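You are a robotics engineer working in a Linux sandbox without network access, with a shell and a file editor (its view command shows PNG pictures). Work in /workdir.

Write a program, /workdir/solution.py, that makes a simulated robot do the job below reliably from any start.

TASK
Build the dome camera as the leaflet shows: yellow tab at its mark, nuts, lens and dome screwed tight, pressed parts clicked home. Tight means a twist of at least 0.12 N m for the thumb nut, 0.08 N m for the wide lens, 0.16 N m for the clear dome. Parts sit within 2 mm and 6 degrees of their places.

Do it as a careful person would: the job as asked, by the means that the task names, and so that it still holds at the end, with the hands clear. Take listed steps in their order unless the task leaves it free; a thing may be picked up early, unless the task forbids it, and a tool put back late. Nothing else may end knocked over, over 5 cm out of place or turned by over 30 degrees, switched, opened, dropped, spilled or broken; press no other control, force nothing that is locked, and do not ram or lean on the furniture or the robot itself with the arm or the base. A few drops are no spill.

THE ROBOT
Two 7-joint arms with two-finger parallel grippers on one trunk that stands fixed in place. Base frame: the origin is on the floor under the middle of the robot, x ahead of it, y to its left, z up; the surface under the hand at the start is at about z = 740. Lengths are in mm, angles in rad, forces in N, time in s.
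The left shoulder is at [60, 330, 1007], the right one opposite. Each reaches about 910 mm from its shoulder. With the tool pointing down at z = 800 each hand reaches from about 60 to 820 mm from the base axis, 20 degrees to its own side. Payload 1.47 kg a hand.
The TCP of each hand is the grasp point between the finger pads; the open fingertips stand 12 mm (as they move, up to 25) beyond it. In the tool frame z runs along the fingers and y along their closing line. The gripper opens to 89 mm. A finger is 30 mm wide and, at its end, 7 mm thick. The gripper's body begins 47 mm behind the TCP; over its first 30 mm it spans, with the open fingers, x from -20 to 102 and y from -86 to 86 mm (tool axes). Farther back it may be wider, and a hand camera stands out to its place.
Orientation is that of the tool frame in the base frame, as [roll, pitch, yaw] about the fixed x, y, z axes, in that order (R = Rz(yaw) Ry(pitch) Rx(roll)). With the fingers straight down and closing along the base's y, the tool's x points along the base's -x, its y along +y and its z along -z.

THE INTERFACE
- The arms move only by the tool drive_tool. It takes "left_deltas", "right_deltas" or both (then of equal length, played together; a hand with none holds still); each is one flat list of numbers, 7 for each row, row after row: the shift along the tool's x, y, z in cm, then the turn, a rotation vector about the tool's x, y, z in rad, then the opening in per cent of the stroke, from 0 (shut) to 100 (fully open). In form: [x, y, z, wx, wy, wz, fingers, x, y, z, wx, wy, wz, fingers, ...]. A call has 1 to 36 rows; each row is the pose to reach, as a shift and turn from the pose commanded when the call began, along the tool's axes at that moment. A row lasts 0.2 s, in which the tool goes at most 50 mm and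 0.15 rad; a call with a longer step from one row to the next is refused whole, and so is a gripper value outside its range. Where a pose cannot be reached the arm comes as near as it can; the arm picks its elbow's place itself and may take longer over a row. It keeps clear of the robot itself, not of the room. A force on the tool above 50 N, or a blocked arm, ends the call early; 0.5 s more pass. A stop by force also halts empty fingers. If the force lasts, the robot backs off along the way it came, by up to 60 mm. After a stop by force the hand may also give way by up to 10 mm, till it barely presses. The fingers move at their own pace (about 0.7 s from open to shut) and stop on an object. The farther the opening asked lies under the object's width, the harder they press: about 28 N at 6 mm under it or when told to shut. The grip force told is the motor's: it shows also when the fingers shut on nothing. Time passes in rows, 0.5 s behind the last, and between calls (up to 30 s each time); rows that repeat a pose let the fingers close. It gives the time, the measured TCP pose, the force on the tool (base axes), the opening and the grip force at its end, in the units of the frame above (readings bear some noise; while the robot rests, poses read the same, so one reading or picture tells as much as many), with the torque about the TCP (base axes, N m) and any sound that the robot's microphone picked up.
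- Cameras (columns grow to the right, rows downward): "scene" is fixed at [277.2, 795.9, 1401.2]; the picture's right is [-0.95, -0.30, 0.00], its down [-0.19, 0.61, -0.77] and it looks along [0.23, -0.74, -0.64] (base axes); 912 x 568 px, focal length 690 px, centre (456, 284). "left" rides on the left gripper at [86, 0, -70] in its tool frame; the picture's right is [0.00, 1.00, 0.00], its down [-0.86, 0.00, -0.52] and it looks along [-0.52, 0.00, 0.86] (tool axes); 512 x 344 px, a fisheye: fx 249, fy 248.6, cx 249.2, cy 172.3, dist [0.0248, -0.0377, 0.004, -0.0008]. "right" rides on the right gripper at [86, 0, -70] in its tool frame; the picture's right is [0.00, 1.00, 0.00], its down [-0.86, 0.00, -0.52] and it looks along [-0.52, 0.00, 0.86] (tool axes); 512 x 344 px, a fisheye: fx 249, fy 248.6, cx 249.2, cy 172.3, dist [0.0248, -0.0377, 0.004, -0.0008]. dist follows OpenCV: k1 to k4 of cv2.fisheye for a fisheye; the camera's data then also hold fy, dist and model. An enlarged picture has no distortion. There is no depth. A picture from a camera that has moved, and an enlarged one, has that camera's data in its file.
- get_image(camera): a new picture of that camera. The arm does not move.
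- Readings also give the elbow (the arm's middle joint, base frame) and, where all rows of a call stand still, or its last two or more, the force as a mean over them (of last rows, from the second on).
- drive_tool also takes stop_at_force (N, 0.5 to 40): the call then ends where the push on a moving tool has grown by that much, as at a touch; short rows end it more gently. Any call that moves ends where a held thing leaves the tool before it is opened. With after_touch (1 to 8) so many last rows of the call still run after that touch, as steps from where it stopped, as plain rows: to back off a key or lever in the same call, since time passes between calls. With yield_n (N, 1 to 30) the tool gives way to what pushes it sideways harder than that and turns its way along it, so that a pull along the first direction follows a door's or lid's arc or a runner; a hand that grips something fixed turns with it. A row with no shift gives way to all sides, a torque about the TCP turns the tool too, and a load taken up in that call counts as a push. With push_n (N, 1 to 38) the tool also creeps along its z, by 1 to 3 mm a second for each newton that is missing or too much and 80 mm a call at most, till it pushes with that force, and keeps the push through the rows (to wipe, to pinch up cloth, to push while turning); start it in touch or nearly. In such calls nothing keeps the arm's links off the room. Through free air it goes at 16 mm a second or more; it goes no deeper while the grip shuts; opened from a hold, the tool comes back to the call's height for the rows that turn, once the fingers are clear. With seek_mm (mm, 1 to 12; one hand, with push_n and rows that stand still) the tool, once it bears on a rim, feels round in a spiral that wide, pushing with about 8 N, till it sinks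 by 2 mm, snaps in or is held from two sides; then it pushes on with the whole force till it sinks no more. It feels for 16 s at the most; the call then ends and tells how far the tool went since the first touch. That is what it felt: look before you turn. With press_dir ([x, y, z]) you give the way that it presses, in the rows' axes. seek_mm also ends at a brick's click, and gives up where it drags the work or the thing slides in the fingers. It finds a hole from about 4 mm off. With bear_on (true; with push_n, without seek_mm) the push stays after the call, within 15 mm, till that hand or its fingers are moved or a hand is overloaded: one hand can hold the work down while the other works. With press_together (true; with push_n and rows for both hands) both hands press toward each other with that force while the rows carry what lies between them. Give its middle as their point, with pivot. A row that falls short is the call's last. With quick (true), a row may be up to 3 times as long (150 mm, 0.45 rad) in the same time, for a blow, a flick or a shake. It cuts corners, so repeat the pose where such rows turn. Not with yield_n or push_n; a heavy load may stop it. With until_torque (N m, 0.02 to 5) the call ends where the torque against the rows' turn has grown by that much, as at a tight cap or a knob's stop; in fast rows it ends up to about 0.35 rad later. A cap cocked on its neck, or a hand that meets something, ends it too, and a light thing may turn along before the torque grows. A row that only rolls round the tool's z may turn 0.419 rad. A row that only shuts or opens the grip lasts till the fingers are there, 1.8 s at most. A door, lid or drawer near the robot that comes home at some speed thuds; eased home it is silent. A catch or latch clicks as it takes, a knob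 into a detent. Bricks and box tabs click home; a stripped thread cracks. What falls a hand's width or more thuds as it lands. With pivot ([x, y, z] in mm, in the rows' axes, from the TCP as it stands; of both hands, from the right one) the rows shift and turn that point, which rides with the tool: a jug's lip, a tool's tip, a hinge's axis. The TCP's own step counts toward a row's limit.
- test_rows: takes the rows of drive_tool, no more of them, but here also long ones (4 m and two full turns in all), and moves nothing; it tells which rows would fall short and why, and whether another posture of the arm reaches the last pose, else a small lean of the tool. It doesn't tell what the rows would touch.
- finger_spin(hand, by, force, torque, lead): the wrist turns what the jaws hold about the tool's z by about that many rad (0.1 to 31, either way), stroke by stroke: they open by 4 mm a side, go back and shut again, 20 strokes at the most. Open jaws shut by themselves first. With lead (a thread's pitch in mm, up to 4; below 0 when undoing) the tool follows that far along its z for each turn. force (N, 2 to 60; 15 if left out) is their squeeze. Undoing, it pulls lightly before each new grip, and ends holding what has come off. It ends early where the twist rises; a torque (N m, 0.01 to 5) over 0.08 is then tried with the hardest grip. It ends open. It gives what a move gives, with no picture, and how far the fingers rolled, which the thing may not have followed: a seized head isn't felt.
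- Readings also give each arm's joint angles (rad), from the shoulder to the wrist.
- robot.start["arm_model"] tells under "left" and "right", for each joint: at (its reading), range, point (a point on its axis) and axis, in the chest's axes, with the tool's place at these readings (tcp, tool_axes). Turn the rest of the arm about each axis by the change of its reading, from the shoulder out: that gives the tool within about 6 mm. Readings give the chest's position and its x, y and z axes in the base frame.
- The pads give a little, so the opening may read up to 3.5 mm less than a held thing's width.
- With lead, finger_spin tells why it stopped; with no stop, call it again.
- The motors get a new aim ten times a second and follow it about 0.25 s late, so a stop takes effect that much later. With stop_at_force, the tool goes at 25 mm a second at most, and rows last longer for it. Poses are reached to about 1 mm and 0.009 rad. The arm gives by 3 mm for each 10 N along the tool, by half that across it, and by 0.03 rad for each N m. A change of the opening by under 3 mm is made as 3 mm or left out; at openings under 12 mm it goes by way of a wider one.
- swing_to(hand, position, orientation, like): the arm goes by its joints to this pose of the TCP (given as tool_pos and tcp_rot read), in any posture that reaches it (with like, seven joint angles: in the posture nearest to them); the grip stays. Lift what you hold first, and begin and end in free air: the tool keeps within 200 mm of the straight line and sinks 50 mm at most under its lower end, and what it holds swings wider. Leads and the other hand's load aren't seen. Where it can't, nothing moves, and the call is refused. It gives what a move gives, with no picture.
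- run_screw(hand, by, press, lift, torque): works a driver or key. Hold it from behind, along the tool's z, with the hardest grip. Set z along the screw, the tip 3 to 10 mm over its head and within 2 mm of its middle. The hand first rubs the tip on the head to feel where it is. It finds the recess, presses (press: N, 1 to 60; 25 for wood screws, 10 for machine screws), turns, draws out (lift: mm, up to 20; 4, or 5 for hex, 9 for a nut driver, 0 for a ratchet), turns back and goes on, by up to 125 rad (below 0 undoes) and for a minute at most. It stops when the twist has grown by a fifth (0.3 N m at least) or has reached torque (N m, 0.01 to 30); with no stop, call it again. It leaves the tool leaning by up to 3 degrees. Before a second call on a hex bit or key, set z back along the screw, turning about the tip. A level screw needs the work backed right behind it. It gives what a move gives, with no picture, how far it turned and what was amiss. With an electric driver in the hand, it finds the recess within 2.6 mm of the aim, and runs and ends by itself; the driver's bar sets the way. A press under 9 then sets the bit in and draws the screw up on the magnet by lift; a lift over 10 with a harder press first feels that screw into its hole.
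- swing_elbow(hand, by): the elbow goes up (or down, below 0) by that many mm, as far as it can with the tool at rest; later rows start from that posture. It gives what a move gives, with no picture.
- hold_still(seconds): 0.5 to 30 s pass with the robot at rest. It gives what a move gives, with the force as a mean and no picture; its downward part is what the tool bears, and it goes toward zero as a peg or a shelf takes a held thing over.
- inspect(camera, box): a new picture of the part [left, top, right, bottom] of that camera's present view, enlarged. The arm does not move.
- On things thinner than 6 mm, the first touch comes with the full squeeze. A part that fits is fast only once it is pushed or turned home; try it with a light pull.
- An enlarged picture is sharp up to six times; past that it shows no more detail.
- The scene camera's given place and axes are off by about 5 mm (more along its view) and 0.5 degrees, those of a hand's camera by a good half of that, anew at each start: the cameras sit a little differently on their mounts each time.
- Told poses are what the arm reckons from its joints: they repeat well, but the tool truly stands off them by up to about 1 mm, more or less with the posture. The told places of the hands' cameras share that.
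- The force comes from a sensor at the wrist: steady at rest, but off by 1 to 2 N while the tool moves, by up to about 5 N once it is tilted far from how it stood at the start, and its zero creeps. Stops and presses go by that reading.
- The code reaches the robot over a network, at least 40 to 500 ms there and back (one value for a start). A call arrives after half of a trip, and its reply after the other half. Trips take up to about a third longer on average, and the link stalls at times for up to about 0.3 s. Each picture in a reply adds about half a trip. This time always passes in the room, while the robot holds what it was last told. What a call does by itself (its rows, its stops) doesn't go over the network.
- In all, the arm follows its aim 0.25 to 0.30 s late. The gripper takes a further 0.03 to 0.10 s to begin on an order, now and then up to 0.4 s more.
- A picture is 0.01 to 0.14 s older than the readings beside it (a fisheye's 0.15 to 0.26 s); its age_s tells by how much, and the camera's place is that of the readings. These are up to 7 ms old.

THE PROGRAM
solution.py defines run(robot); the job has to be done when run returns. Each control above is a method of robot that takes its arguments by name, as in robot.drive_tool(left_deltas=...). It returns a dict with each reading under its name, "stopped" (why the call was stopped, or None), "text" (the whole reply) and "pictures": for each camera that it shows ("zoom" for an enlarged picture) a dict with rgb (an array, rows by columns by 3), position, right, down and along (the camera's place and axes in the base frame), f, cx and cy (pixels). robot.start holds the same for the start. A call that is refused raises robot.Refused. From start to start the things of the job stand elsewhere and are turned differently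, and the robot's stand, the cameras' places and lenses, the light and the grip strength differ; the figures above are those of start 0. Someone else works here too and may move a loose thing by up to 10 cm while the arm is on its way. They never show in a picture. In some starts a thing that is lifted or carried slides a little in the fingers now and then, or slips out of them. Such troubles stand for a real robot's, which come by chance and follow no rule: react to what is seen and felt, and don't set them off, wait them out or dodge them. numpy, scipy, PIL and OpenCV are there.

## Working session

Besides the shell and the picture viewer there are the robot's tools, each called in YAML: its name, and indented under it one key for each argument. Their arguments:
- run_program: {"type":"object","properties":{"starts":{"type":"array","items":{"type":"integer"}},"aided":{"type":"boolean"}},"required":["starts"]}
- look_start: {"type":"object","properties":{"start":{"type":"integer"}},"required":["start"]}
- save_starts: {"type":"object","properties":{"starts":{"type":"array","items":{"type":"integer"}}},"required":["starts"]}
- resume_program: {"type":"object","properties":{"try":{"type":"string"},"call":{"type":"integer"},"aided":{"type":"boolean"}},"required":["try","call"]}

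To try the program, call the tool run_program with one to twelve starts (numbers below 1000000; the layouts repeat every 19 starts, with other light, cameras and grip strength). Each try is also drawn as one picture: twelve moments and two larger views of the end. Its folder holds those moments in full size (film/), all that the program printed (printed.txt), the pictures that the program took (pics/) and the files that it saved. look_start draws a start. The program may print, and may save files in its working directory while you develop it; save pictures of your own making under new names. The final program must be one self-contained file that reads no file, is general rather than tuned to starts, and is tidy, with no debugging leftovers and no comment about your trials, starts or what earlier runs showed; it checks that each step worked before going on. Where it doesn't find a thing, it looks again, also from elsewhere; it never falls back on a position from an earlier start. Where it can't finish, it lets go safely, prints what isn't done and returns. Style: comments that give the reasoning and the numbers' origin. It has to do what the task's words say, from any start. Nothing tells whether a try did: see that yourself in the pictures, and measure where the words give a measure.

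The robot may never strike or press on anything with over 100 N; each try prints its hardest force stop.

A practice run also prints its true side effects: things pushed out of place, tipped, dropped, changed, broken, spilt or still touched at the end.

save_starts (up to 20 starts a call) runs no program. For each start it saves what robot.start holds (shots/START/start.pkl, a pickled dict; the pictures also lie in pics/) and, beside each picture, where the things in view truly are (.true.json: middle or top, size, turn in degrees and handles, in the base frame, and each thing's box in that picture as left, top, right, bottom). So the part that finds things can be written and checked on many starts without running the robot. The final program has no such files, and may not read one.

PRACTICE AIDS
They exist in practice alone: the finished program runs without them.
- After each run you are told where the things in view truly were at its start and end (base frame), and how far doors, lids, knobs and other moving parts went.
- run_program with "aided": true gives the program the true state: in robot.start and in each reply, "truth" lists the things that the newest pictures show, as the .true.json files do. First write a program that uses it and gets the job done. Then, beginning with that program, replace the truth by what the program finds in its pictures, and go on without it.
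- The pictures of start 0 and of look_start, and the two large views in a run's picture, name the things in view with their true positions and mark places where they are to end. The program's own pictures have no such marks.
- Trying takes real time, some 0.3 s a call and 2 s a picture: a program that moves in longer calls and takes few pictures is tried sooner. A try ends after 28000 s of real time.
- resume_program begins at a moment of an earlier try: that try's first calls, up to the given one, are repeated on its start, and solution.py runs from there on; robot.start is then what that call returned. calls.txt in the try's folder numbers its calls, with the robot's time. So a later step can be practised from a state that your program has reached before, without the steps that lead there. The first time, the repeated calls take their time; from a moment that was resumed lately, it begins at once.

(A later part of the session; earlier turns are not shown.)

```bash
cd /workdir && cat src/g_job.py
```

```text
# ----------------------------------------------------------------------------------------------
# Looking, taking and putting down
# ----------------------------------------------------------------------------------------------
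Load = namedtuple("Load", "kind width held origin")
# From 960 mm a picture covers 300 mm ahead by 320 mm across. The second round looks between the first one's places.
SURVEY_ROUNDS = ([(336, 120), (486, 120), (650, 120), (650, 420), (486, 420), (336, 420)],
                 [(400, 20), (570, 20), (570, 270), (570, 520), (400, 520), (400, 270)])


class Worker:
    def __init__(self, robot):
        self.link = Link(robot)
        self.hands = [Hand(self.link, side) for side in ("left", "right")]
        self.bench = Bench()

    def other(self, hand):
        return self.hands[hand is self.hands[0]]

    def safe_height(self, hand, start, end):
        """The TCP's height at which a hand and its load pass 12 mm over what stands between two poses."""
        def over(points, radius):
            return self.bench.top_along(start.at, end.at, radius) + 12 - min((points @ p.axes[2]).min() for p in (start, end))

        fingers, body = hand_points(min(hand.gap, hand.opening))
        if hand.load:
            # A load is carried low, so that it does not fall far if it slips.
            lowest = np.r_[fingers, hand.load.held.outer(circle(0, 0, 0, hand.load.kind.radius))]
            return max(over(lowest, np.linalg.norm(lowest[:, :2], axis=1).max() + 20), over(body, 200))
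        # An empty hand also clears the tallest loose part, wherever someone may have put it.
        return max(over(fingers, 80), over(body, 200), TRAY_FLOOR + DOME.height + 33)

    def move_over(self, hand, tool):
        """Takes a hand over all things and round the leaflet, till it hangs over a pose."""
        if not hand.load:
            hand.raise_elbow()
        for _ in range(2):
            start, stops = hand.pose, [tool]
            if abs(hand.wrist_at(tool) - hand.wrist_at(start)) > 0.3:
                stops[:0] = [self.bench.off_leaflet(p) for p in (start, tool) if self.bench.off_leaflet(p) is not p]
            for stop in stops:
                stop = stop.at_height(max(stop.at[2], self.safe_height(hand, stop, stop)))
                arrived = hand.travel(stop, self.safe_height(hand, hand.pose, stop), 24 if hand.load else 45)
            if arrived:
                return
            hand.raise_elbow()
        self.bench.failures.append((hand.side, tool))
        raise Trouble(f"the {hand.side} hand does not reach its place")

    def park(self, hand):
        spot = np.array([380.0, 380.0 * hand.outward, 980.0])
        if np.linalg.norm(hand.pose.at - spot) > 30:
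            yaw = yaw_of(hand.pose) + hand.azimuth(spot) - hand.azimuth(hand.pose.at)
            self.move_over(hand, Pose(spot, tool_axes(yaw - hand.outward * 0.4 * hand.wrist)))

    def approach(self, hand, tool):
        self.park(self.other(hand))
        self.move_over(hand, tool)

    def survey(self):
        """Looks over the whole table; a second time, from other places, if something is missing."""
        views = []
        for places in SURVEY_ROUNDS:
            for hand in self.hands:
                self.park(self.other(hand))
                for x, y in places:
                    hand.opening = STROKE
                    hand.travel(hand.hanging(x, hand.outward * y, 960), 960)
                    views.append(hand.view((121, 0, 377, 220)))
                    if hand.mount is MOUNT:
                        hand.calibrate()
                        views[-1].camera = views[-1].tool * hand.mount
            if not self.bench.learn(views):
                break
        if not self.bench.work:
            raise Trouble(f"the {self.bench.stage.name} is not to be seen")

    def find_work(self, hand, stud=None):
        """Measures where the work stands now: it is light, and each step shifts or turns it a little.

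        If it may have swung round one of its studs, the place of its middle tells by how much.
        """
        bench, shape = self.bench, self.bench.work_shape()
        pose = bench.work.at_height(bench.floor(bench.work.at))
        view = hand.look(pose.at + 15 * UP, 68)
        if hand.load:
            view = view.behind(hand.load.kind.drums(view.tool * hand.load.held, 1.0))
        pose = slide_onto(view, shape, pose, 22 if stud else 7)
        if stud:
            pose = Pose.upright(pose.at, heading(bench.work.outer(stud) - pose.at) - heading(stud))
        elif bench.stage.marks:
            pose = slide_onto(view, shape, turn_onto(view, shape, pose, 0.6), 1.5)
        fit = settle([(view, shape)], pose, (5, 5, 0.3, 1e-3, 1e-3, 0.05 if bench.stage.marks else 1e-3))
        if fit.support < 0.4:
            raise Trouble(f"the {bench.stage.name} is not where it was")
        bench.work = Pose.upright(fit.pose.at, fit.pose.yaw)
        return bench.work

    def find_part(self, hand, thing, pose):
        kind = thing.kind
        near = [solid for solid in self.bench.solids(thing) if solid.distance(pose.at) < kind.radius + 40]
        view = hand.look(pose.at + kind.height / 2 * UP, kind.radius + 14).behind(near)
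        pose = slide_onto(view, kind.shape, pose.at_height(self.bench.floor(pose.at)), 7)
        if kind.marks:
            pose = turn_onto(view, kind.shape, pose, 0.3)
        fit = settle([(view, kind.shape)], pose, (5, 5, 0.4, 1e-3, 1e-3, 0.1 if kind.marks else 1e-3))
        if fit.support < 0.4:
            raise Trouble(f"the {kind.name} is not where it was")
        return Pose.upright(fit.pose.at, fit.pose.yaw)

    def find_load(self, hand):
        """Measures how the held part sits between the fingers."""
        load, kind = hand.load, hand.load.kind
        if not hand.holds(load.width):
            raise Trouble(f"the {kind.name} is no longer in the hand")
        view = hand.look((hand.pose * load.held).at + kind.height / 2 * UP, kind.radius + 10)
        prior = view.tool * load.held
        slack = (1, 1, 0.4, 0.02, 0.02, 0.04 if kind is BOARD else 1e-3)
        fit = settle([(view, kind.shape)], slide_onto(view, kind.shape, prior, 2.5), slack, prior=prior)
        if fit.support < 0.35 or apart(fit.pose.at, prior.at) > 2:
            raise Trouble(f"the {kind.name} has slid in the fingers")
        held = Pose(view.tool.inner(fit.pose.at), load.held.axes @ turn(wrap(fit.pose.yaw - prior.yaw) * UP))
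        hand.load = load._replace(held=held)

    def close_on(self, hand, tool, width):
        """Goes down round a part of this width and shuts the jaws on it."""
        hand.go(tool.at_height(hand.pose.at[2]))
        if hand.lower(tool, 5) < 1.5:
            hand.settle_at(tool, 0.7)
            hand.set_gap(0)
            if hand.holds(width):
                return
        self.bench.failures.append((hand.side, tool))
        raise Trouble("the fingers do not get round the part")

    def pick(self, plan):
        hand, grip, thing = plan.hand, plan.grip, plan.thing
        hand.opening = grip.width + SPARE
        self.approach(hand, plan.start * grip.held.inverse())
        pose = self.find_work(hand) if thing.kind is self.bench.stage else self.find_part(hand, thing, plan.start)
        self.close_on(hand, pose * grip.held.inverse(), grip.width)
        # The jaws centre the part between them; along their pads it stays where it was seen.
        seen = hand.pose.inner(pose.at)
        hand.load = Load(thing.kind, grip.width, Pose((seen[0], grip.held.at[1], seen[2]), grip.held.axes), pose)
        self.bench.forget(thing)

    def let_go(self, hand, width):
        hand.set_gap(width + SPARE)
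        hand.load = None
        hand.go(hand.pose.at_height(max(hand.pose.at[2], self.safe_height(hand, hand.pose, hand.pose))), 12)

    def put_down(self, hand, pose):
        tool = pose * hand.load.held.inverse()
        self.move_over(hand, tool)
        hand.lower(tool.shifted(4 * UP), 4)
        hand.lower(tool.shifted(-3 * UP), 1.2, 5)
        self.let_go(hand, hand.load.width)

    def relay(self, plan):
        """Moves a loose part to another place on the table."""
        self.pick(plan)
        self.put_down(plan.hand, plan.goal)
        self.bench.loose.append(plan.thing._replace(pose=plan.goal))
        return self.bench.loose[-1]

    def withdraw(self):
        """Puts back what a hand carries, lets go of all else, and parks both hands."""
        for hand in self.hands:
            if hand.load and hand.holds(hand.load.width):
                with contextlib.suppress(Trouble):
                    self.put_down(hand, hand.load.origin)
            hand.load = None
            if hand.pose.at[2] < 900:
                hand.set_gap(hand.gap + SPARE if hand.gap > 1.2 else 0)
                hand.go(hand.pose * Pose((0, 0, -45)), 12)
        for hand in self.hands:
            with contextlib.suppress(Trouble):
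                self.park(hand)


# ----------------------------------------------------------------------------------------------
# The steps of the leaflet
# ----------------------------------------------------------------------------------------------
PECKS = [np.zeros(3), *circle(0, 0, 0, 0.8, 6)]
SWING = 1.1  # rad to either side: any farther, and a finger that turns a nut meets the board's column


class Builder(Worker):
    def best_plan(self, things, goals, hands):
        """A part is built in with the fingers upright, if it has such a grip."""
        kind = things[0].kind
        grips = [grip for grip in GRIPS[kind] if grip.held.lean < 0.1] or GRIPS[kind]
        return min((self.bench.plan(thing, goals, hands, grips) for thing in things), key=lambda plan: plan.cost)

    def loose(self, kind):
        things = [thing for thing in self.bench.loose if thing.kind.part is kind]
        if not things:
            raise Trouble(f"no {kind.name} is to be seen")
        return things

    def bring_near(self, kind, goals):
        """Plans a part's way to the work. One that is far off or hemmed in is first moved to a free spot."""
        things = [self.stand_card(thing) if thing.kind is FLAT_CARD else thing for thing in self.loose(kind)]
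        direct = self.best_plan(things, goals, self.hands)
        if direct.cost < 25:
            return direct
        spot = self.bench.free_spots(direct.thing, self.hands)[0]
        with self.bench.leaving_out(direct.thing):
            moved = [Thing(kind, Pose.upright(spot, yaw), 1) for yaw in (TURNS[::4] if kind.marks else [0])]
            onward = self.best_plan(moved, goals, self.hands)
        ends = [onward.thing.pose] if kind.marks else [Pose.upright(spot, yaw) for yaw in TURNS]
        relay = min((self.bench.plan(thing, ends, self.hands, GRIPS[kind]) for thing in things), key=lambda p: p.cost)
        if relay.cost + onward.cost > direct.cost - 15:
            return direct
        return self.best_plan([self.relay(relay)], goals, self.hands)

    def stand_card(self, thing):
        """Lays the card with its lower edge away from a shoulder, where there is room, and tips it onto that edge."""
        bench, solids = self.bench, self.bench.solids(thing)
        options = [(hand, thing.pose) for hand in self.hands]
        options += [(hand, Pose.upright(spot, hand.azimuth(spot) - math.pi / 2))
                    for spot in bench.free_spots(thing, self.hands)[::10] for hand in self.hands]
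        hand, pose = min(options, key=lambda o: bench.costs(o[0], TIPPING_GRIP, [o[1], o[1] * TIPPED], solids).sum())
        if pose is not thing.pose:
            thing = self.relay(bench.plan(thing, [pose], self.hands, GRIPS[FLAT_CARD]))
        self.pick(Plan(0, hand, TIPPING_GRIP, thing, thing.pose, None))
        flat = hand.load.origin
        self.put_down(hand, flat * TIPPED)
        bench.loose.append(Thing(CARD, flat * STOOD, 1))
        return bench.loose[-1]

    def work_spot(self, within):
        """The best place on the bare table for the work, and how much better it is than the present one."""
        bench = self.bench
        thing = Thing(bench.stage, bench.work, 1)
        spots = [spot for spot in bench.free_spots(thing, self.hands, within) if spot[2] == TABLE and spot[0] > 415]
        spots = np.array([bench.work.at, *spots[:1]])
        unease = bench.unease(spots, thing, self.hands)
        return spots[unease.argmin()], unease[0] - unease.min()

    def place_base(self):
        """Moves the base to where both hands reach it with room to spare, unless it stands there already."""
        bench = self.bench
        spot, gain = self.work_spot(math.inf)
        if gain > 15:
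            goals = [Pose.upright(spot, yaw) for yaw in TURNS]
            plan = bench.plan(Thing(BASE, bench.work, 1), goals, self.hands, GRIPS[BASE])
            self.pick(plan)
            bench.work = None
            self.put_down(plan.hand, plan.goal)
            bench.work = plan.goal

    def screw_side(self, hand):
        """The side of the work from which a hand screws: the other hand then has room to come in from opposite."""
        return hand.azimuth(self.bench.work.at) + 1.35 * hand.outward

    def present(self, hand, step):
        """Turns the work on the table, by the board's column, till a nut's stud is on this hand's side."""
        bench = self.bench
        yaw = self.screw_side(hand) - heading(step.seat)
        if step.kind is NUT and abs(wrap(bench.work.yaw - yaw)) > 0.3:
            goal = Pose.upright(self.work_spot(25)[0], yaw)
            self.pick(bench.plan(Thing(DECK, bench.work, 1), [goal], [hand], GRIPS[DECK]))
            held, width, hand.load = hand.load.held, hand.load.width, None
            hand.travel((goal * held.inverse()).at_height(hand.pose.at[2]), hand.pose.at[2], 10)
            bench.work = hand.pose * held
            self.let_go(hand, width)
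            self.find_work(hand)

    def screw_axis(self, hand, step):
        """A frame on a thread's axis; its x points to the side from which the hand works."""
        work = self.bench.work
        axis = work.outer((*step.seat[:2], 0))
        return Pose.upright(axis, heading(axis - work.at) if step.kind is NUT else self.screw_side(hand))

    def put_on(self, step):
        """Fetches a step's part and sets it into its place; gives the hand that did it."""
        bench, kind, screwed = self.bench, step.kind, isinstance(step.fastening, Thread)
        rest = np.array([*step.seat[:2], step.rest])
        goals = [bench.work * Pose.upright(rest + 30 * screwed * UP, yaw) for yaw in ([0] if kind.marks else TURNS)]
        plan = self.bring_near(kind, goals)
        hand = plan.hand
        if screwed:
            self.present(hand, step)
            goal = self.screw_axis(hand, step) * Pose.upright(step.rest * UP, math.pi + 0.45)
            plan = self.best_plan([plan.thing], [goal], [hand])
        place = bench.work.inverse() * plan.goal
        self.pick(plan)
        if not any(self.insert(hand, step, self.take_aim(hand, place)) for _ in range(3)):
            bench.failures.append((hand.side, hand.pose))
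            raise Trouble(f"the {kind.name} does not go in")
        bench.fitted.append(step)
        width, axis, hand.load = hand.load.width, (hand.pose * hand.load.held).at, None
        if screwed:
            self.stroke(hand, axis, 0.9, step.fastening.snug)
        self.let_go(hand, width)
        return hand

    def take_aim(self, hand, place):
        """Measures the work and the held part from one pose, so that the camera's errors cancel."""
        tool = self.bench.work * place * hand.load.held.inverse()
        aside = tool.shifted((33 + 0.3 * hand.load.kind.radius) * level(yaw_of(tool)))
        self.approach(hand, aside.at_height(self.safe_height(hand, aside, tool)))
        self.find_load(hand)
        return self.find_work(hand) * place * hand.load.held.inverse()

    def insert(self, hand, step, tool):
        """Lowers the held part to its rest, pecking round the aim if it meets the rim; tells if it went in."""
        hover = tool.shifted((step.entry + 2 - step.rest) * UP)
        hand.go(tool.at_height(hand.pose.at[2]), 24)
        if hand.lower(hover, 5) > 1.5:
            return False
        deep = 3 + min(2.5, 0.55 * (step.entry - step.rest))
        for peck in PECKS:
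            hand.settle_at(hover.shifted(peck))
            if hand.lower(tool.shifted(peck - 3 * UP), 1.2, deep) < deep:
                return True
            hand.go(hand.pose.at_height(hover.at[2]), 5)
        return False

    def standing_proud(self, hand, step):
        """How far a step's part stands over its seat, by a picture. One that is not there has to be fetched anew."""
        bench, kind = self.bench, step.kind
        # The fingers move on past the part, out of the camera's sight of it.
        yaw = yaw_of(hand.pose)
        self.approach(hand, Pose(bench.work.outer(step.seat) + 35 * level(yaw), tool_axes(yaw)))
        seat = self.find_work(hand) * Pose(step.seat)
        blinds = [drum for other in bench.fitted if other is not step
                  for drum in other.kind.drums(bench.work * Pose(other.seat), -0.5)]
        view = hand.look(seat.at + kind.height / 2 * UP, kind.radius + 12).behind(blinds)
        poses = [seat.shifted(z * UP) for z in np.arange(-1, step.rest - step.seat[2] + 3, 0.4)]
        fit = settle([(view, kind.shape)], best_of(view, kind.shape, poses),
                     (0.5, 0.5, 1, 0.01, 0.01, 0.1 if kind.marks else 1e-3))
        if fit.support < 0.3 or apart(fit.pose.at, seat.at) > 2:
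            bench.fitted.remove(step)
            raise Trouble(f"the {kind.name} is not in its place")
        return fit.pose.at[2] - seat.at[2]

    def press_home(self, hand, step):
        """Presses a part with the fingertips. The task's push fits take up to 45 N; the robot stops at 50 N."""
        bench, grip = self.bench, grip_at(step.fastening.gap, step.fastening.z * UP)
        poses = [bench.work * Pose.upright((*step.seat[:2], step.rest), yaw) for yaw in TURNS]
        tools = [pose * grip.held.inverse() for pose in poses]
        costs = bench.costs(hand, grip, poses, bench.solids()) + [abs(hand.wrist_at(t) - hand.wrist) for t in tools]
        tool, hand.opening = tools[costs.argmin()], grip.width
        self.approach(hand, tool)
        hand.lower(tool.shifted(4 * UP), 5)
        hand.settle_at(tool.shifted(4 * UP), 0.6)
        hand.press(tool, 47)
        hand.go(tool.at_height(self.safe_height(hand, tool, tool)), 12)

    def stroke(self, hand, axis, angle, snug):
        """Shuts the jaws and turns them clockwise with a light push; tells if the twist rose to `snug`."""
        start, hand.opening = hand.pose, 0
        arc = [start.swung(axis, -a) for a in np.linspace(0, angle, math.ceil(angle / 0.38) + 1)]
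        push = hand.push(5)
        stopped = hand.drive([start, *(p.shifted(push) for p in arc), arc[-1].shifted(0.2 * push)],
                             quick=True, until_torque=snug)
        return bool(stopped)

    def wrench(self, hand, step, offset):
        """The pose in which a hand turns a part: its camera outward, its fingers `offset` mm out from the axis."""
        thread = step.fastening
        return self.screw_axis(hand, step) * grip_at(thread.width, thread.z * UP, math.pi, 0, -offset).held.inverse()

    def wind_back(self, hand, step, offset, angle):
        """Opens the jaws and turns them to an angle, counted anticlockwise from the middle of their swing."""
        axis, tool = self.screw_axis(hand, step).at, self.wrench(hand, step, offset)
        now, hand.opening = wrap(yaw_of(hand.pose) - yaw_of(tool)), step.fastening.width + SPARE - 2
        back = [tool.swung(axis, a) for a in np.linspace(now, angle, 2 + int(abs(angle - now) / 0.38))]
        hand.drive([hand.pose, *back[1:], back[-1], back[-1]], quick=True)

    def run_down(self, hand, step, proud):
        """Turns a nut, lens or dome stroke by stroke till it is snug.

        A stroke also stops now and then where the part only binds. So a stop counts if the part's height
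        says that it is near its seat, or if it comes three times in a row.
        """
        thread, stops = step.fastening, 0
        left = proud / thread.pitch * math.tau
        while left > -12 and stops < (1 if left < 8 else 3):
            self.wind_back(hand, step, thread.offset, SWING)
            start = yaw_of(hand.pose)
            stopped = self.stroke(hand, self.screw_axis(hand, step).at, 2 * SWING, thread.snug)
            if not hand.holds(thread.width):
                raise Trouble(f"the {step.kind.name} is no longer between the fingers")
            left -= max(0.5, wrap(start - yaw_of(hand.pose) - SWING) + SWING)
            stops = stops + 1 if stopped else 0
            if step.kind is NUT and (stopped or left < 8):
                self.find_work(hand, step.seat)

    def hold_down(self, hand, side, step):
        """Leans a hand's shut fingertips on the work, from opposite `side`."""
        radius, z, lean, force = step.fastening.hold
        axes = turn((side + math.pi - hand.outward * math.pi / 2) * UP) @ turn((-hand.outward * lean, 0, 0)) @ DOWN
        tool = Pose(self.bench.work.at - radius * level(side) + z * UP - tip_depth(0) * axes[:, 2], axes)
        hand.opening = 0
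        # It takes its posture while still well away from the other arm.
        self.move_over(hand, Pose(hand.pose.at, axes))
        self.move_over(hand, tool * Pose((0, 0, -80)))
        hand.go(tool.shifted(5 * UP) * Pose((0, 0, -8)), 20)
        hand.go(tool.shifted(5 * UP), 5, stop_at_force=6)
        if not 0.5 < hand.lower(tool.shifted(-5 * UP), 1.2, 8) < 8:
            raise Trouble("the holding hand finds no hold")
        way = unit(0.15 * level(side) - UP) @ axes
        hand.drive([hand.pose] * 6, push_n=force, bear_on=True, press_dir=[float(v) for v in way])

    def tighten(self, hand, step):
        """Twists a part on, by the wrist's torque reading, while the other hand holds; gives the twist reached."""
        thread, helper, axis = step.fastening, self.other(hand), self.screw_axis(hand, step)
        twist, turned, holding = 0.0, math.inf, False
        for _ in range(40):
            # To keep clear of the other hand, this one stands 9 mm back and swings only 0.35 rad to either side.
            if turned > 0.66:
                self.wind_back(hand, step, 9, 0.35)
                zero, turned = hand.twist(axis.at), 0.0
                hand.set_gap(0)
            if not holding:
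                self.hold_down(helper, axis.yaw, step)
                holding = True
            angle = min(0.7 - turned, max(0.06, 0.35 * (1 - twist / thread.tight)))
            if hand.drive([hand.pose.swung(axis.at, -share * angle) for share in (0.33, 0.67, 1, 1, 1)]):
                raise Trouble("the hands are in each other's way")
            twist, turned = max(twist, hand.twist(axis.at) - zero), turned + angle
            if twist >= thread.tight:
                break
        hand.set_gap(thread.width + SPARE)
        helper.go(helper.pose * Pose((0, 0, -80)), 12)
        return twist

    def screw_home(self, hand, step, proud):
        thread = step.fastening
        self.present(hand, step)
        hand.opening = thread.width + SPARE
        self.approach(hand, self.wrench(hand, step, thread.offset))
        self.close_on(hand, self.wrench(hand, step, thread.offset), thread.width)
        self.run_down(hand, step, proud)
        twist = self.tighten(hand, step)
        self.let_go(hand, thread.width)
        if twist < 0.85 * thread.tight:
            raise Trouble(f"the {step.kind.name} does not get tight")

    def do(self, step, clicks):
        bench = self.bench
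        if bench.stage is BASE:
            self.place_base()
        if step in bench.fitted:
            hand = min(self.hands, key=lambda h: apart(h.shoulder, bench.work.at))
            hand.opening = 60
            self.approach(hand, hand.hanging(*bench.work.at[:2], 0))
        else:
            hand = self.put_on(step)
        proud = self.standing_proud(hand, step)
        if step.fastening:
            if isinstance(step.fastening, Thread):
                self.screw_home(hand, step, proud)
            elif self.link.clicks == clicks:
                self.press_home(hand, step)
            proud = self.standing_proud(hand, step)
        if proud > 2:
            raise Trouble(f"the {step.kind.name} stands {proud:.1f} mm too high")

    def build(self):
        """Does the steps in order. After any trouble it lets go, looks over the table and tries again."""
        lost = True
        for step in STEPS:
            clicks = self.link.clicks
            for _ in range(5):
                try:
                    if lost:
                        self.survey()
                    lost = False
                    self.do(step, clicks)
                    break
                except Trouble as trouble:
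                    print(f"{step.kind.name}: {trouble}")
                    lost = True
                    self.withdraw()
            else:
                return STEPS[STEPS.index(step):]
        return []


def run(robot):
    builder = Builder(robot)
    undone = builder.build()
    builder.withdraw()
    print("Not done: " + ", ".join(step.kind.name for step in undone) if undone else "The dome camera is built.")
```

```bash
cd /workdir && cat src/e_find.py; cat tr.py; ls runs | tail -12; ls runs/036_start41 runs/036_start41/film
```

```text
# ----------------------------------------------------------------------------------------------
# Finding the trays, the leaflet and the parts
# ----------------------------------------------------------------------------------------------
TABLE, TRAY_FLOOR, TRAY_RIM, TRAY_WALL = 740.0, 748.0, 757.0, 10.0
LEAFLET_LEAN = math.radians(27)
Thing = namedtuple("Thing", "kind pose score")


def tints_of(rgb):
    """A picture's colours as paints. The table and the trays show the local light, which is taken out."""
    logs = np.log(cv2.GaussianBlur(rgb, (0, 0), 0.7).astype(np.float32) + 12)
    tints = np.stack([logs[..., 0] - logs[..., 1], logs[..., 2] - logs[..., 1], logs.mean(-1)], -1)
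    small = tints[::4, ::4]
    red = (small[..., 0] > 0.35) & (abs(small[..., 1]) < 0.25)
    blue = (small[..., 0] < -0.12) & (small[..., 1] > 0.08)
    weight = (red | blue).astype(np.float32)[..., None]
    light = (small - np.where(red[..., None], RED.tint, BLUE.tint)).astype(np.float32) * weight
    light = cv2.GaussianBlur(light, (0, 0), 12) / (cv2.GaussianBlur(weight, (0, 0), 12)[..., None] + 1e-3)
    return tints - cv2.resize(light, tints.shape[1::-1])


def plane(x_range, y_range, z, pace=1.0):
    x, y = np.meshgrid(np.arange(*x_range, pace), np.arange(*y_range, pace), indexing="ij")
    return np.stack([x, y, np.full_like(x, z)], -1)


def ring_kernel(inner, outer):
    half = math.ceil(outer)
    radius = np.hypot(*np.mgrid[-half:half + 1, -half:half + 1])
    kernel = np.clip(np.minimum(radius - inner if inner else 1, outer - radius) + 0.5, 0, 1)
    return (kernel / kernel.sum()).astype(np.float32)


class Palette:
    """Tells how much places in a picture look like given paints."""

    def __init__(self, view):
        self.view, self.tints, self.maps = view.behind([]), tints_of(view.rgb), {}

    def likeness(self, points, paints):
        for paint in paints:
            if paint not in self.maps:
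                self.maps[paint] = paint.likeness(self.tints)
        pixels = np.atleast_2d(self.view.project(points))
        pixels = pixels.reshape(len(pixels), -1, 2).astype(np.float32)
        found = [cv2.remap(self.maps[paint], pixels, None, cv2.INTER_LINEAR) for paint in paints]
        return np.max(found, 0).reshape(np.shape(points)[:-1])

    def turned(self, kind, pose):
        """The part turned to where its marks show best, and how well they do."""
        poses = [Pose.upright(pose.at, yaw) for yaw in np.radians(np.arange(0, 360, 2))]
        merit = np.mean([self.likeness(np.array([p.outer(points) for p in poses]), [paint]).mean(1)
                         for points, paint in kind.marks], 0)
        best = np.argmax(np.roll(merit, 2) + merit + np.roll(merit, -2))
        return poses[best], merit[best]

    def clear_around(self, kind, pose):
        """The share of bare ground in a band just outside the part's outline."""
        span = kind.radius + kind.height + 5
        cells = plane((-span, span), (-span, span), 0, span / 30).reshape(-1, 3) + pose.at
        inner, outer = (np.any([d.hides(self.view.eye, cells) for d in kind.drums(pose, m)], 0) for m in (1.2, 3.5))
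        band = cells[outer & ~inner & self.view.sees(cells)]
        return self.likeness(band, GROUND).mean() if len(band) else 0.0

    def spots(self, kinds):
        """Places, between the table's and a tray's height, where a kind's rings of colour show."""
        middle = self.view.on_level(np.array(self.view.rgb.shape[1::-1]) / 2, TABLE)
        cells = plane((-200, 200), (-200, 200), (TABLE + TRAY_FLOOR) / 2) + (*middle[:2], 0)
        seen = self.view.sees(cells).astype(np.float32)

        def share(inner, outer, z, paints):
            kernel = ring_kernel(inner, outer)
            shown = seen * self.view.holds(self.view.project(cells + z * UP))
            found, whole = (cv2.filter2D(a, -1, kernel, borderType=cv2.BORDER_CONSTANT)
                            for a in (shown * self.likeness(cells + z * UP, paints), shown))
            return np.maximum(found, 0) / np.maximum(whole, 0.8)

        for kind in kinds:
            # Seen at a slant, the part's flank reaches out by up to a third of its height.
            edge = kind.radius + 0.3 * kind.height + 1
            colours = np.prod([share(*zone) for zone in kind.zones], 0) ** (1 / len(kind.zones))
            score = colours * share(edge, edge + 3, kind.height / 2, GROUND)
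            for _ in range(kind.count + 2):
                row, column = np.unravel_index(score.argmax(), score.shape)
                if score[row, column] < 0.33:
                    break
                yield kind, cells[row, column], colours[row, column]
                cv2.circle(score, (int(column), int(row)), int(1.8 * kind.radius), 0, -1)

    def things(self, kinds, floor):
        """Candidates for these kinds, scored by their colours, their size and their outline."""
        view = self.view
        for kind, spot, score in self.spots(kinds):
            top = kind.zones[0][2] * UP
            pose = Pose(view.on_level(view.project(spot + top), floor(spot) + top[2]) - top)
            if kind.marks:
                pose, merit = self.turned(kind, pose)
                score *= min(1.0, 0.4 + merit)
            pose = slide_onto(view, kind.shape, pose, 1.5 + 0.15 * kind.radius)
            fit = settle([(view, kind.shape)], pose, (3, 3, 0.3, 1e-3, 1e-3, 0.1 if kind.marks else 1e-3), (1.5, 0.8))
            yield Thing(kind, fit.pose, score * self.clear_around(kind, fit.pose) * math.sqrt(fit.support))


def choose(candidates, counts):
    """The best candidates that do not overlap, up to so many of each part. True ones score 0.3 to 0.95."""
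    def votes(thing):
        """A wrong kind has a wrong height, so pictures from different sides disagree on its place."""
        agreeing = sorted(t.score for t in candidates if t.kind is thing.kind and apart(t.pose.at, thing.pose.at) < 3)
        return thing.score + 0.5 * sum(agreeing[-3:-1])

    chosen = []
    for thing in sorted((t for t in candidates if t.score > 0.25), key=votes, reverse=True):
        part = thing.kind.part
        if (sum(t.kind.part is part for t in chosen) < counts[part]
                and all(apart(t.pose.at, thing.pose.at) > t.kind.radius + thing.kind.radius - 6 for t in chosen)):
            chosen.append(thing)
    return chosen


class Ground:
    """Where a set of pictures shows the bare trays and the bare table."""

    def __init__(self, views):
        self.views, self.masks = views, []
        for view in views:
            tints = tints_of(view.rgb)
            self.masks.append({paint: (paint.likeness(tints) > 0.5).astype(np.uint8) for paint in GROUND})

    def shows(self, cells, paint):
        found = np.zeros(cells.shape[:2], bool)
        for view, masks in zip(self.views, self.masks):
            found |= cv2.remap(masks[paint], view.project(cells).astype(np.float32), None, cv2.INTER_NEAREST) > 0
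        return found

    @staticmethod
    def patches(mask, cells, least_area, width):
        """The points of each large patch in a mask, less its holes and all that is narrower than `width`."""
        pace = np.linalg.norm(cells[1, 0] - cells[0, 0])
        mask = mask.astype(np.uint8)
        cv2.drawContours(mask, cv2.findContours(mask, cv2.RETR_EXTERNAL, cv2.CHAIN_APPROX_SIMPLE)[0], -1, 1, -1)
        mask = cv2.morphologyEx(mask, cv2.MORPH_OPEN, np.ones((int(width / pace) | 1,) * 2, np.uint8))
        count, labels = cv2.connectedComponents(mask)
        return [cells[labels == i] for i in range(1, count) if (labels == i).sum() * pace ** 2 > least_area]

    def trays(self):
        """A tray is red in some picture, and none shows the table through its rim or its foot."""
        cells = plane((200, 900), (-700, 700), TRAY_RIM, 2.0)
        mask = self.shows(cells, RED) & ~self.shows(cells, BLUE) & ~self.shows(cells - (TRAY_RIM - TABLE) * UP, BLUE)
        trays = []
        for points in self.patches(mask, cells, 150 ** 2, 60):
            middle, size, angle = cv2.minAreaRect(points[:, :2].astype(np.float32))
            half = np.array(size) / 2
            trays.append(Box(Pose.upright((*middle, 0), math.radians(angle)), (*-half, TABLE), (*half, TRAY_RIM)))
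        return trays

    def leaflet(self):
        """The leaflet, as a slab that leans back from the straight front edge of a wide patch of paper."""
        cells = plane((550, 950), (-600, 600), TABLE, 2.0)
        seen = np.any([view.sees(cells) for view in self.views], 0)
        for points in self.patches(seen & ~self.shows(cells, RED) & ~self.shows(cells, BLUE), cells, 250 * 20, 16):
            ys = np.unique(points[:, 1])
            xs = np.array([points[points[:, 1] == y, 0].min() for y in ys])
            lines = [np.polyfit(ys[[i, i + 60]], xs[[i, i + 60]], 1) for i in range(0, len(ys) - 60, 5)]
            edge = max((np.flatnonzero(np.abs(np.polyval(line, ys) - xs) < 4) for line in lines), key=len, default=[])
            if len(edge) > 100:
                slope, x = np.polyfit(ys[edge], xs[edge], 1)
                foot = Pose.upright((x, 0, TABLE), -math.atan(slope)) * Pose((0, 0, 0), turn((0, LEAFLET_LEAN, 0)))
                return [Box(foot, (0, ys[edge[0]] - 15, 0), (150, ys[edge[-1]] + 15, 320))]
        return []

    def table(self):
        """The outline of the table, as far as it is in the pictures."""
        cells = plane((150, 950), (-750, 750), TABLE, 5.0)
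        patches = self.patches(self.shows(cells, RED) | self.shows(cells, BLUE), cells, 150 ** 2, 25)
        if not patches:
            raise Trouble("the table is not to be seen")
        return cv2.convexHull(np.concatenate(patches)[:, :2].astype(np.float32))


def tray_walls(tray):
    for axis in (0, 1):
        for end in (tray.low[axis], tray.high[axis] - TRAY_WALL):
            low, high = list(tray.low), list(tray.high)
            low[axis], high[axis] = end, end + TRAY_WALL
            yield Box(tray.pose, low, high)


import sys,re
def load(run,s): return open(f'runs/{run}_start{s}/trace.txt').read().split('\n')
def short(l):
    l=re.sub(r'\s+',' ',l).replace('[ ','[').replace(' ]',']').replace('base with its board','deck').replace('base with its housing','shell').replace('out of reach, approached as far as the arm can','OOR').replace('array(','').replace('np.float64','')
    return l.strip()
if __name__=='__main__':
    run,s=sys.argv[1:3]; L=load(run,s); a=sys.argv[3]
    if a.isdigit():
        b=int(sys.argv[4]); pat=sys.argv[5] if len(sys.argv)>5 else None
        for l in L:
            m=re.match(r' *(\d+) ',l)
            if m and int(a)<=int(m[1])<=b and not re.search(r'LOWER|= lower',l) and not (pat and re.search(pat,l)): print(short(l)[:230])
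    else:
        n=int(sys.argv[4]); k=int(sys.argv[5]) if len(sys.argv)>5 else 1
        idx=[i for i,l in enumerate(L) if re.search(a,l)]
        for i in idx[:k]:
            for l in L[max(0,i-n):i+1]: print(short(l)[:250])
            print('--')
035_start25
035_start26
035_start27
035_start28
036_start39
036_start40
036_start41
036_start42
036_start43
036_start44
036_start45
036_start46
runs/036_start41:
calls.txt
film
film.png
pics
printed.txt
solution.py
trace.txt
views.jsonl

runs/036_start41/film:
00_0s.png
01_51s.png
02_146s.png
03_236s.png
04_368s.png
05_566s.png
06_865s.png
07_1065s.png
08_1315s.png
09_1621s.png
10_2102s.png
11_2522s.png
```

```bash
cd /workdir && for s in 39 40 41 42 43 44 45 46; do echo "== $s"; grep -E "^ *[0-9]+ +[0-9.]+ +(DO|SURVEY|TROUBLE|END)" runs/036_start$s/trace.txt | awk '{printf "%s/%d %s %s %s %s| ", $1,$2,$3,$4,$5,$6}' | sed 's/DO //g; s/@\[[^|]*|/|/g' ; echo; done
```

```text
== 39
0/0 SURVEY   | 51/85 spacer sleeve| 70/145 spacer sleeve| 87/180 spacer sleeve| 108/221 board| 128/258 thumb nut| 246/519 thumb nut| 373/788 thumb nut| 487/1030 radio card| 510/1077 TROUBLE put_down the right| 518/1096 SURVEY   | 576/1187 radio card| 635/1313 drying capsule| 652/1342 TROUBLE pick the right| 656/1350 SURVEY   | 710/1441 drying capsule| 745/1507 TROUBLE pick the right| 749/1514 SURVEY   | 805/1601 drying capsule| 839/1686 TROUBLE do the right| 848/1703 SURVEY   | 900/1790 microphone| 907/1821 TROUBLE close_on the fingers| 910/1827 SURVEY   | 973/1923 microphone| 1009/1996 night module| 1044/2050 infrared ring| 1052/2068 TROUBLE pick the right| 1056/2076 SURVEY   | 1114/2170 infrared ring| 1138/2217 TROUBLE do the right| 1147/2234 SURVEY   | 1203/2323 infrared ring| 1227/2372 TROUBLE do the right| 1236/2389 END real 5515 cpu| 
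== 40
0/0 SURVEY   | 55/90 spacer sleeve| 74/149 spacer sleeve| 97/192 spacer sleeve| 121/235 board| 142/272 thumb nut| 210/423 TROUBLE find_work the base| 214/431 SURVEY   | 250/497 thumb nut| 332/678 thumb nut| 456/949 TROUBLE do the thumb| 459/957 SURVEY   | 502/1036 thumb nut| 547/1142 TROUBLE do the thumb| 551/1151 SURVEY   | 587/1220 thumb nut| 634/1331 TROUBLE do the thumb| 638/1340 SURVEY   | 678/1415 thumb nut| 801/1664 TROUBLE do the thumb| 807/1678 radio card| 824/1713 TROUBLE close_on the fingers| 829/1720 SURVEY   | 885/1776 TROUBLE survey the left| 889/1781 SURVEY   | 945/1837 TROUBLE survey the left| 949/1841 SURVEY   | 1005/1898 TROUBLE survey the left| 1009/1902 SURVEY   | 1065/1958 TROUBLE survey the left| 1069/1963 SURVEY   | 1125/2019 TROUBLE survey the left| 1129/2024 SURVEY   | 1185/2080 TROUBLE survey the left| 1189/2084 SURVEY   | 1245/2140 TROUBLE survey the left| 1249/2145 SURVEY   | 1305/2201 TROUBLE survey the left| 1309/2205 SURVEY   | 1365/2261 TROUBLE survey the left| 1369/2266 SURVEY   | 1425/2322 TROUBLE survey the left| 1429/2327 SURVEY   | 1485/2382 TROUBLE survey the left| 1493/2392 END real 6029 cpu| 
== 41
0/0 SURVEY   | 53/73 spacer sleeve| 74/132 spacer sleeve| 93/161 spacer sleeve| 113/195 board| 133/225 thumb nut| 277/482 thumb nut| 407/718 thumb nut| 542/971 radio card| 648/1122 drying capsule| 687/1176 microphone| 716/1215 night module| 752/1265 infrared ring| 783/1316 TROUBLE find_work the base| 786/1323 SURVEY   | 867/1472 TROUBLE survey the base| 868/1498 SURVEY   | 950/1633 TROUBLE survey the base| 951/1656 SURVEY   | 1044/1803 TROUBLE survey the base| 1046/1826 SURVEY   | 1136/1970 TROUBLE survey the base| 1137/1996 SURVEY   | 1236/2150 TROUBLE survey the base| 1237/2174 SURVEY   | 1333/2326 TROUBLE survey the base| 1334/2349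 SURVEY   | 1428/2498 TROUBLE survey the base| 1429/2522 END real 5912 cpu| 
== 42
0/0 SURVEY   | 52/96 spacer sleeve| 81/185 spacer sleeve| 100/221 spacer sleeve| 133/294 board| 151/330 thumb nut| 306/669 TROUBLE do the thumb| 312/684 thumb nut| 455/1001 thumb nut| 583/1281 radio card| 607/1334 TROUBLE pick the right| 611/1342 SURVEY   | 650/1420 radio card| 715/1581 drying capsule| 754/1650 microphone| 789/1715 night module| 827/1783 infrared ring| 859/1841 wide lens| 927/1994 light seal| 969/2066 housing| 1005/2135 dome liner| 1040/2201 clear dome| 1101/2357 END real 7400 cpu| 
== 43
0/0 SURVEY   | 94/186 spacer sleeve| 115/255 spacer sleeve| 134/294 spacer sleeve| 140/309 TROUBLE close_on the fingers| 144/317 SURVEY   | 184/391 spacer sleeve| 204/446 board| 224/484 thumb nut| 366/777 thumb nut| 491/1039 thumb nut| 621/1309 radio card| 668/1397 drying capsule| 705/1456 microphone| 737/1509 night module| 744/1527 TROUBLE do the right| 747/1533 SURVEY   | 785/1602 night module| 817/1661 infrared ring| 852/1719 wide lens| 914/1857 light seal| 924/1876 TROUBLE pick the left| 927/1884 SURVEY   | 985/1976 light seal| 1023/2047 housing| 1058/2107 dome liner| 1091/2160 TROUBLE do the dome| 1094/2167 SURVEY   | 1147/2249 dome liner| 1165/2284 clear dome| 1213/2400 TROUBLE hold_down the left| 1216/2406 SURVEY   | 1280/2504 clear dome| 1300/2551 TROUBLE hold_down the left| 1304/2559 END real 7189 cpu| 
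== 44
0/0 SURVEY   | 49/79 spacer sleeve| 57/121 TROUBLE do the right| 60/127 SURVEY   | 138/292 spacer sleeve| 157/359 spacer sleeve| 175/394 spacer sleeve| 175/394 TROUBLE do no spacer| 178/402 SURVEY   | 259/570 spacer sleeve| 259/570 TROUBLE do no spacer| 260/605 SURVEY   | 298/672 spacer sleeve| 301/704 TROUBLE find_part the spacer| 304/711 END real 1177 cpu| 
== 45
0/0 SURVEY   | 56/74 spacer sleeve| 79/129 spacer sleeve| 99/161 spacer sleeve| 120/193 board| 139/220 thumb nut| 217/371 TROUBLE find_work the base| 221/379 SURVEY   | 255/431 thumb nut| 327/572 thumb nut| 451/808 thumb nut| 587/1055 radio card| 733/1266 TROUBLE do the radio| 741/1283 SURVEY   | 775/1339 radio card| 914/1542 TROUBLE do the radio| 922/1559 SURVEY   | 960/1617 radio card| 1000/1693 drying capsule| 1039/1748 TROUBLE do the drying| 1042/1753 SURVEY   | 1080/1812 drying capsule| 1105/1861 microphone| 1136/1904 night module| 1165/1941 infrared ring| 1199/1988 wide lens| 1248/2093 TROUBLE hold_down the holding| 1254/2106 SURVEY   | 1294/2168 wide lens| 1329/2240 light seal| 1337/2255 TROUBLE do the right| 1340/2261 SURVEY   | 1392/2330 light seal| 1438/2401 TROUBLE standing_proud the right| 1441/2408 SURVEY   | 1495/2478 light seal| 1527/2530 END real 6834 cpu| 
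== 46
0/0 SURVEY   | 53/85 spacer sleeve| 98/185 spacer sleeve| 118/214 spacer sleeve| 138/251 board| 156/280 thumb nut| 283/517 thumb nut| 413/766 thumb nut| 489/924 TROUBLE hold_down the right| 492/930 SURVEY   | 541/1006 thumb nut| 566/1068 TROUBLE hold_down the right| 570/1075 SURVEY   | 615/1144 thumb nut| 641/1206 TROUBLE hold_down the right| 645/1213 SURVEY   | 691/1283 radio card| 765/1424 drying capsule| 814/1499 microphone| 845/1541 night module| 879/1587 infrared ring| 918/1641 wide lens| 1024/1840 TROUBLE do the wide| 1030/1853 light seal| 1080/1925 housing| 1115/1978 dome liner| 1157/2040 clear dome| 1266/2240 TROUBLE do the clear| 1272/2253 END real 7560 cpu| 
```

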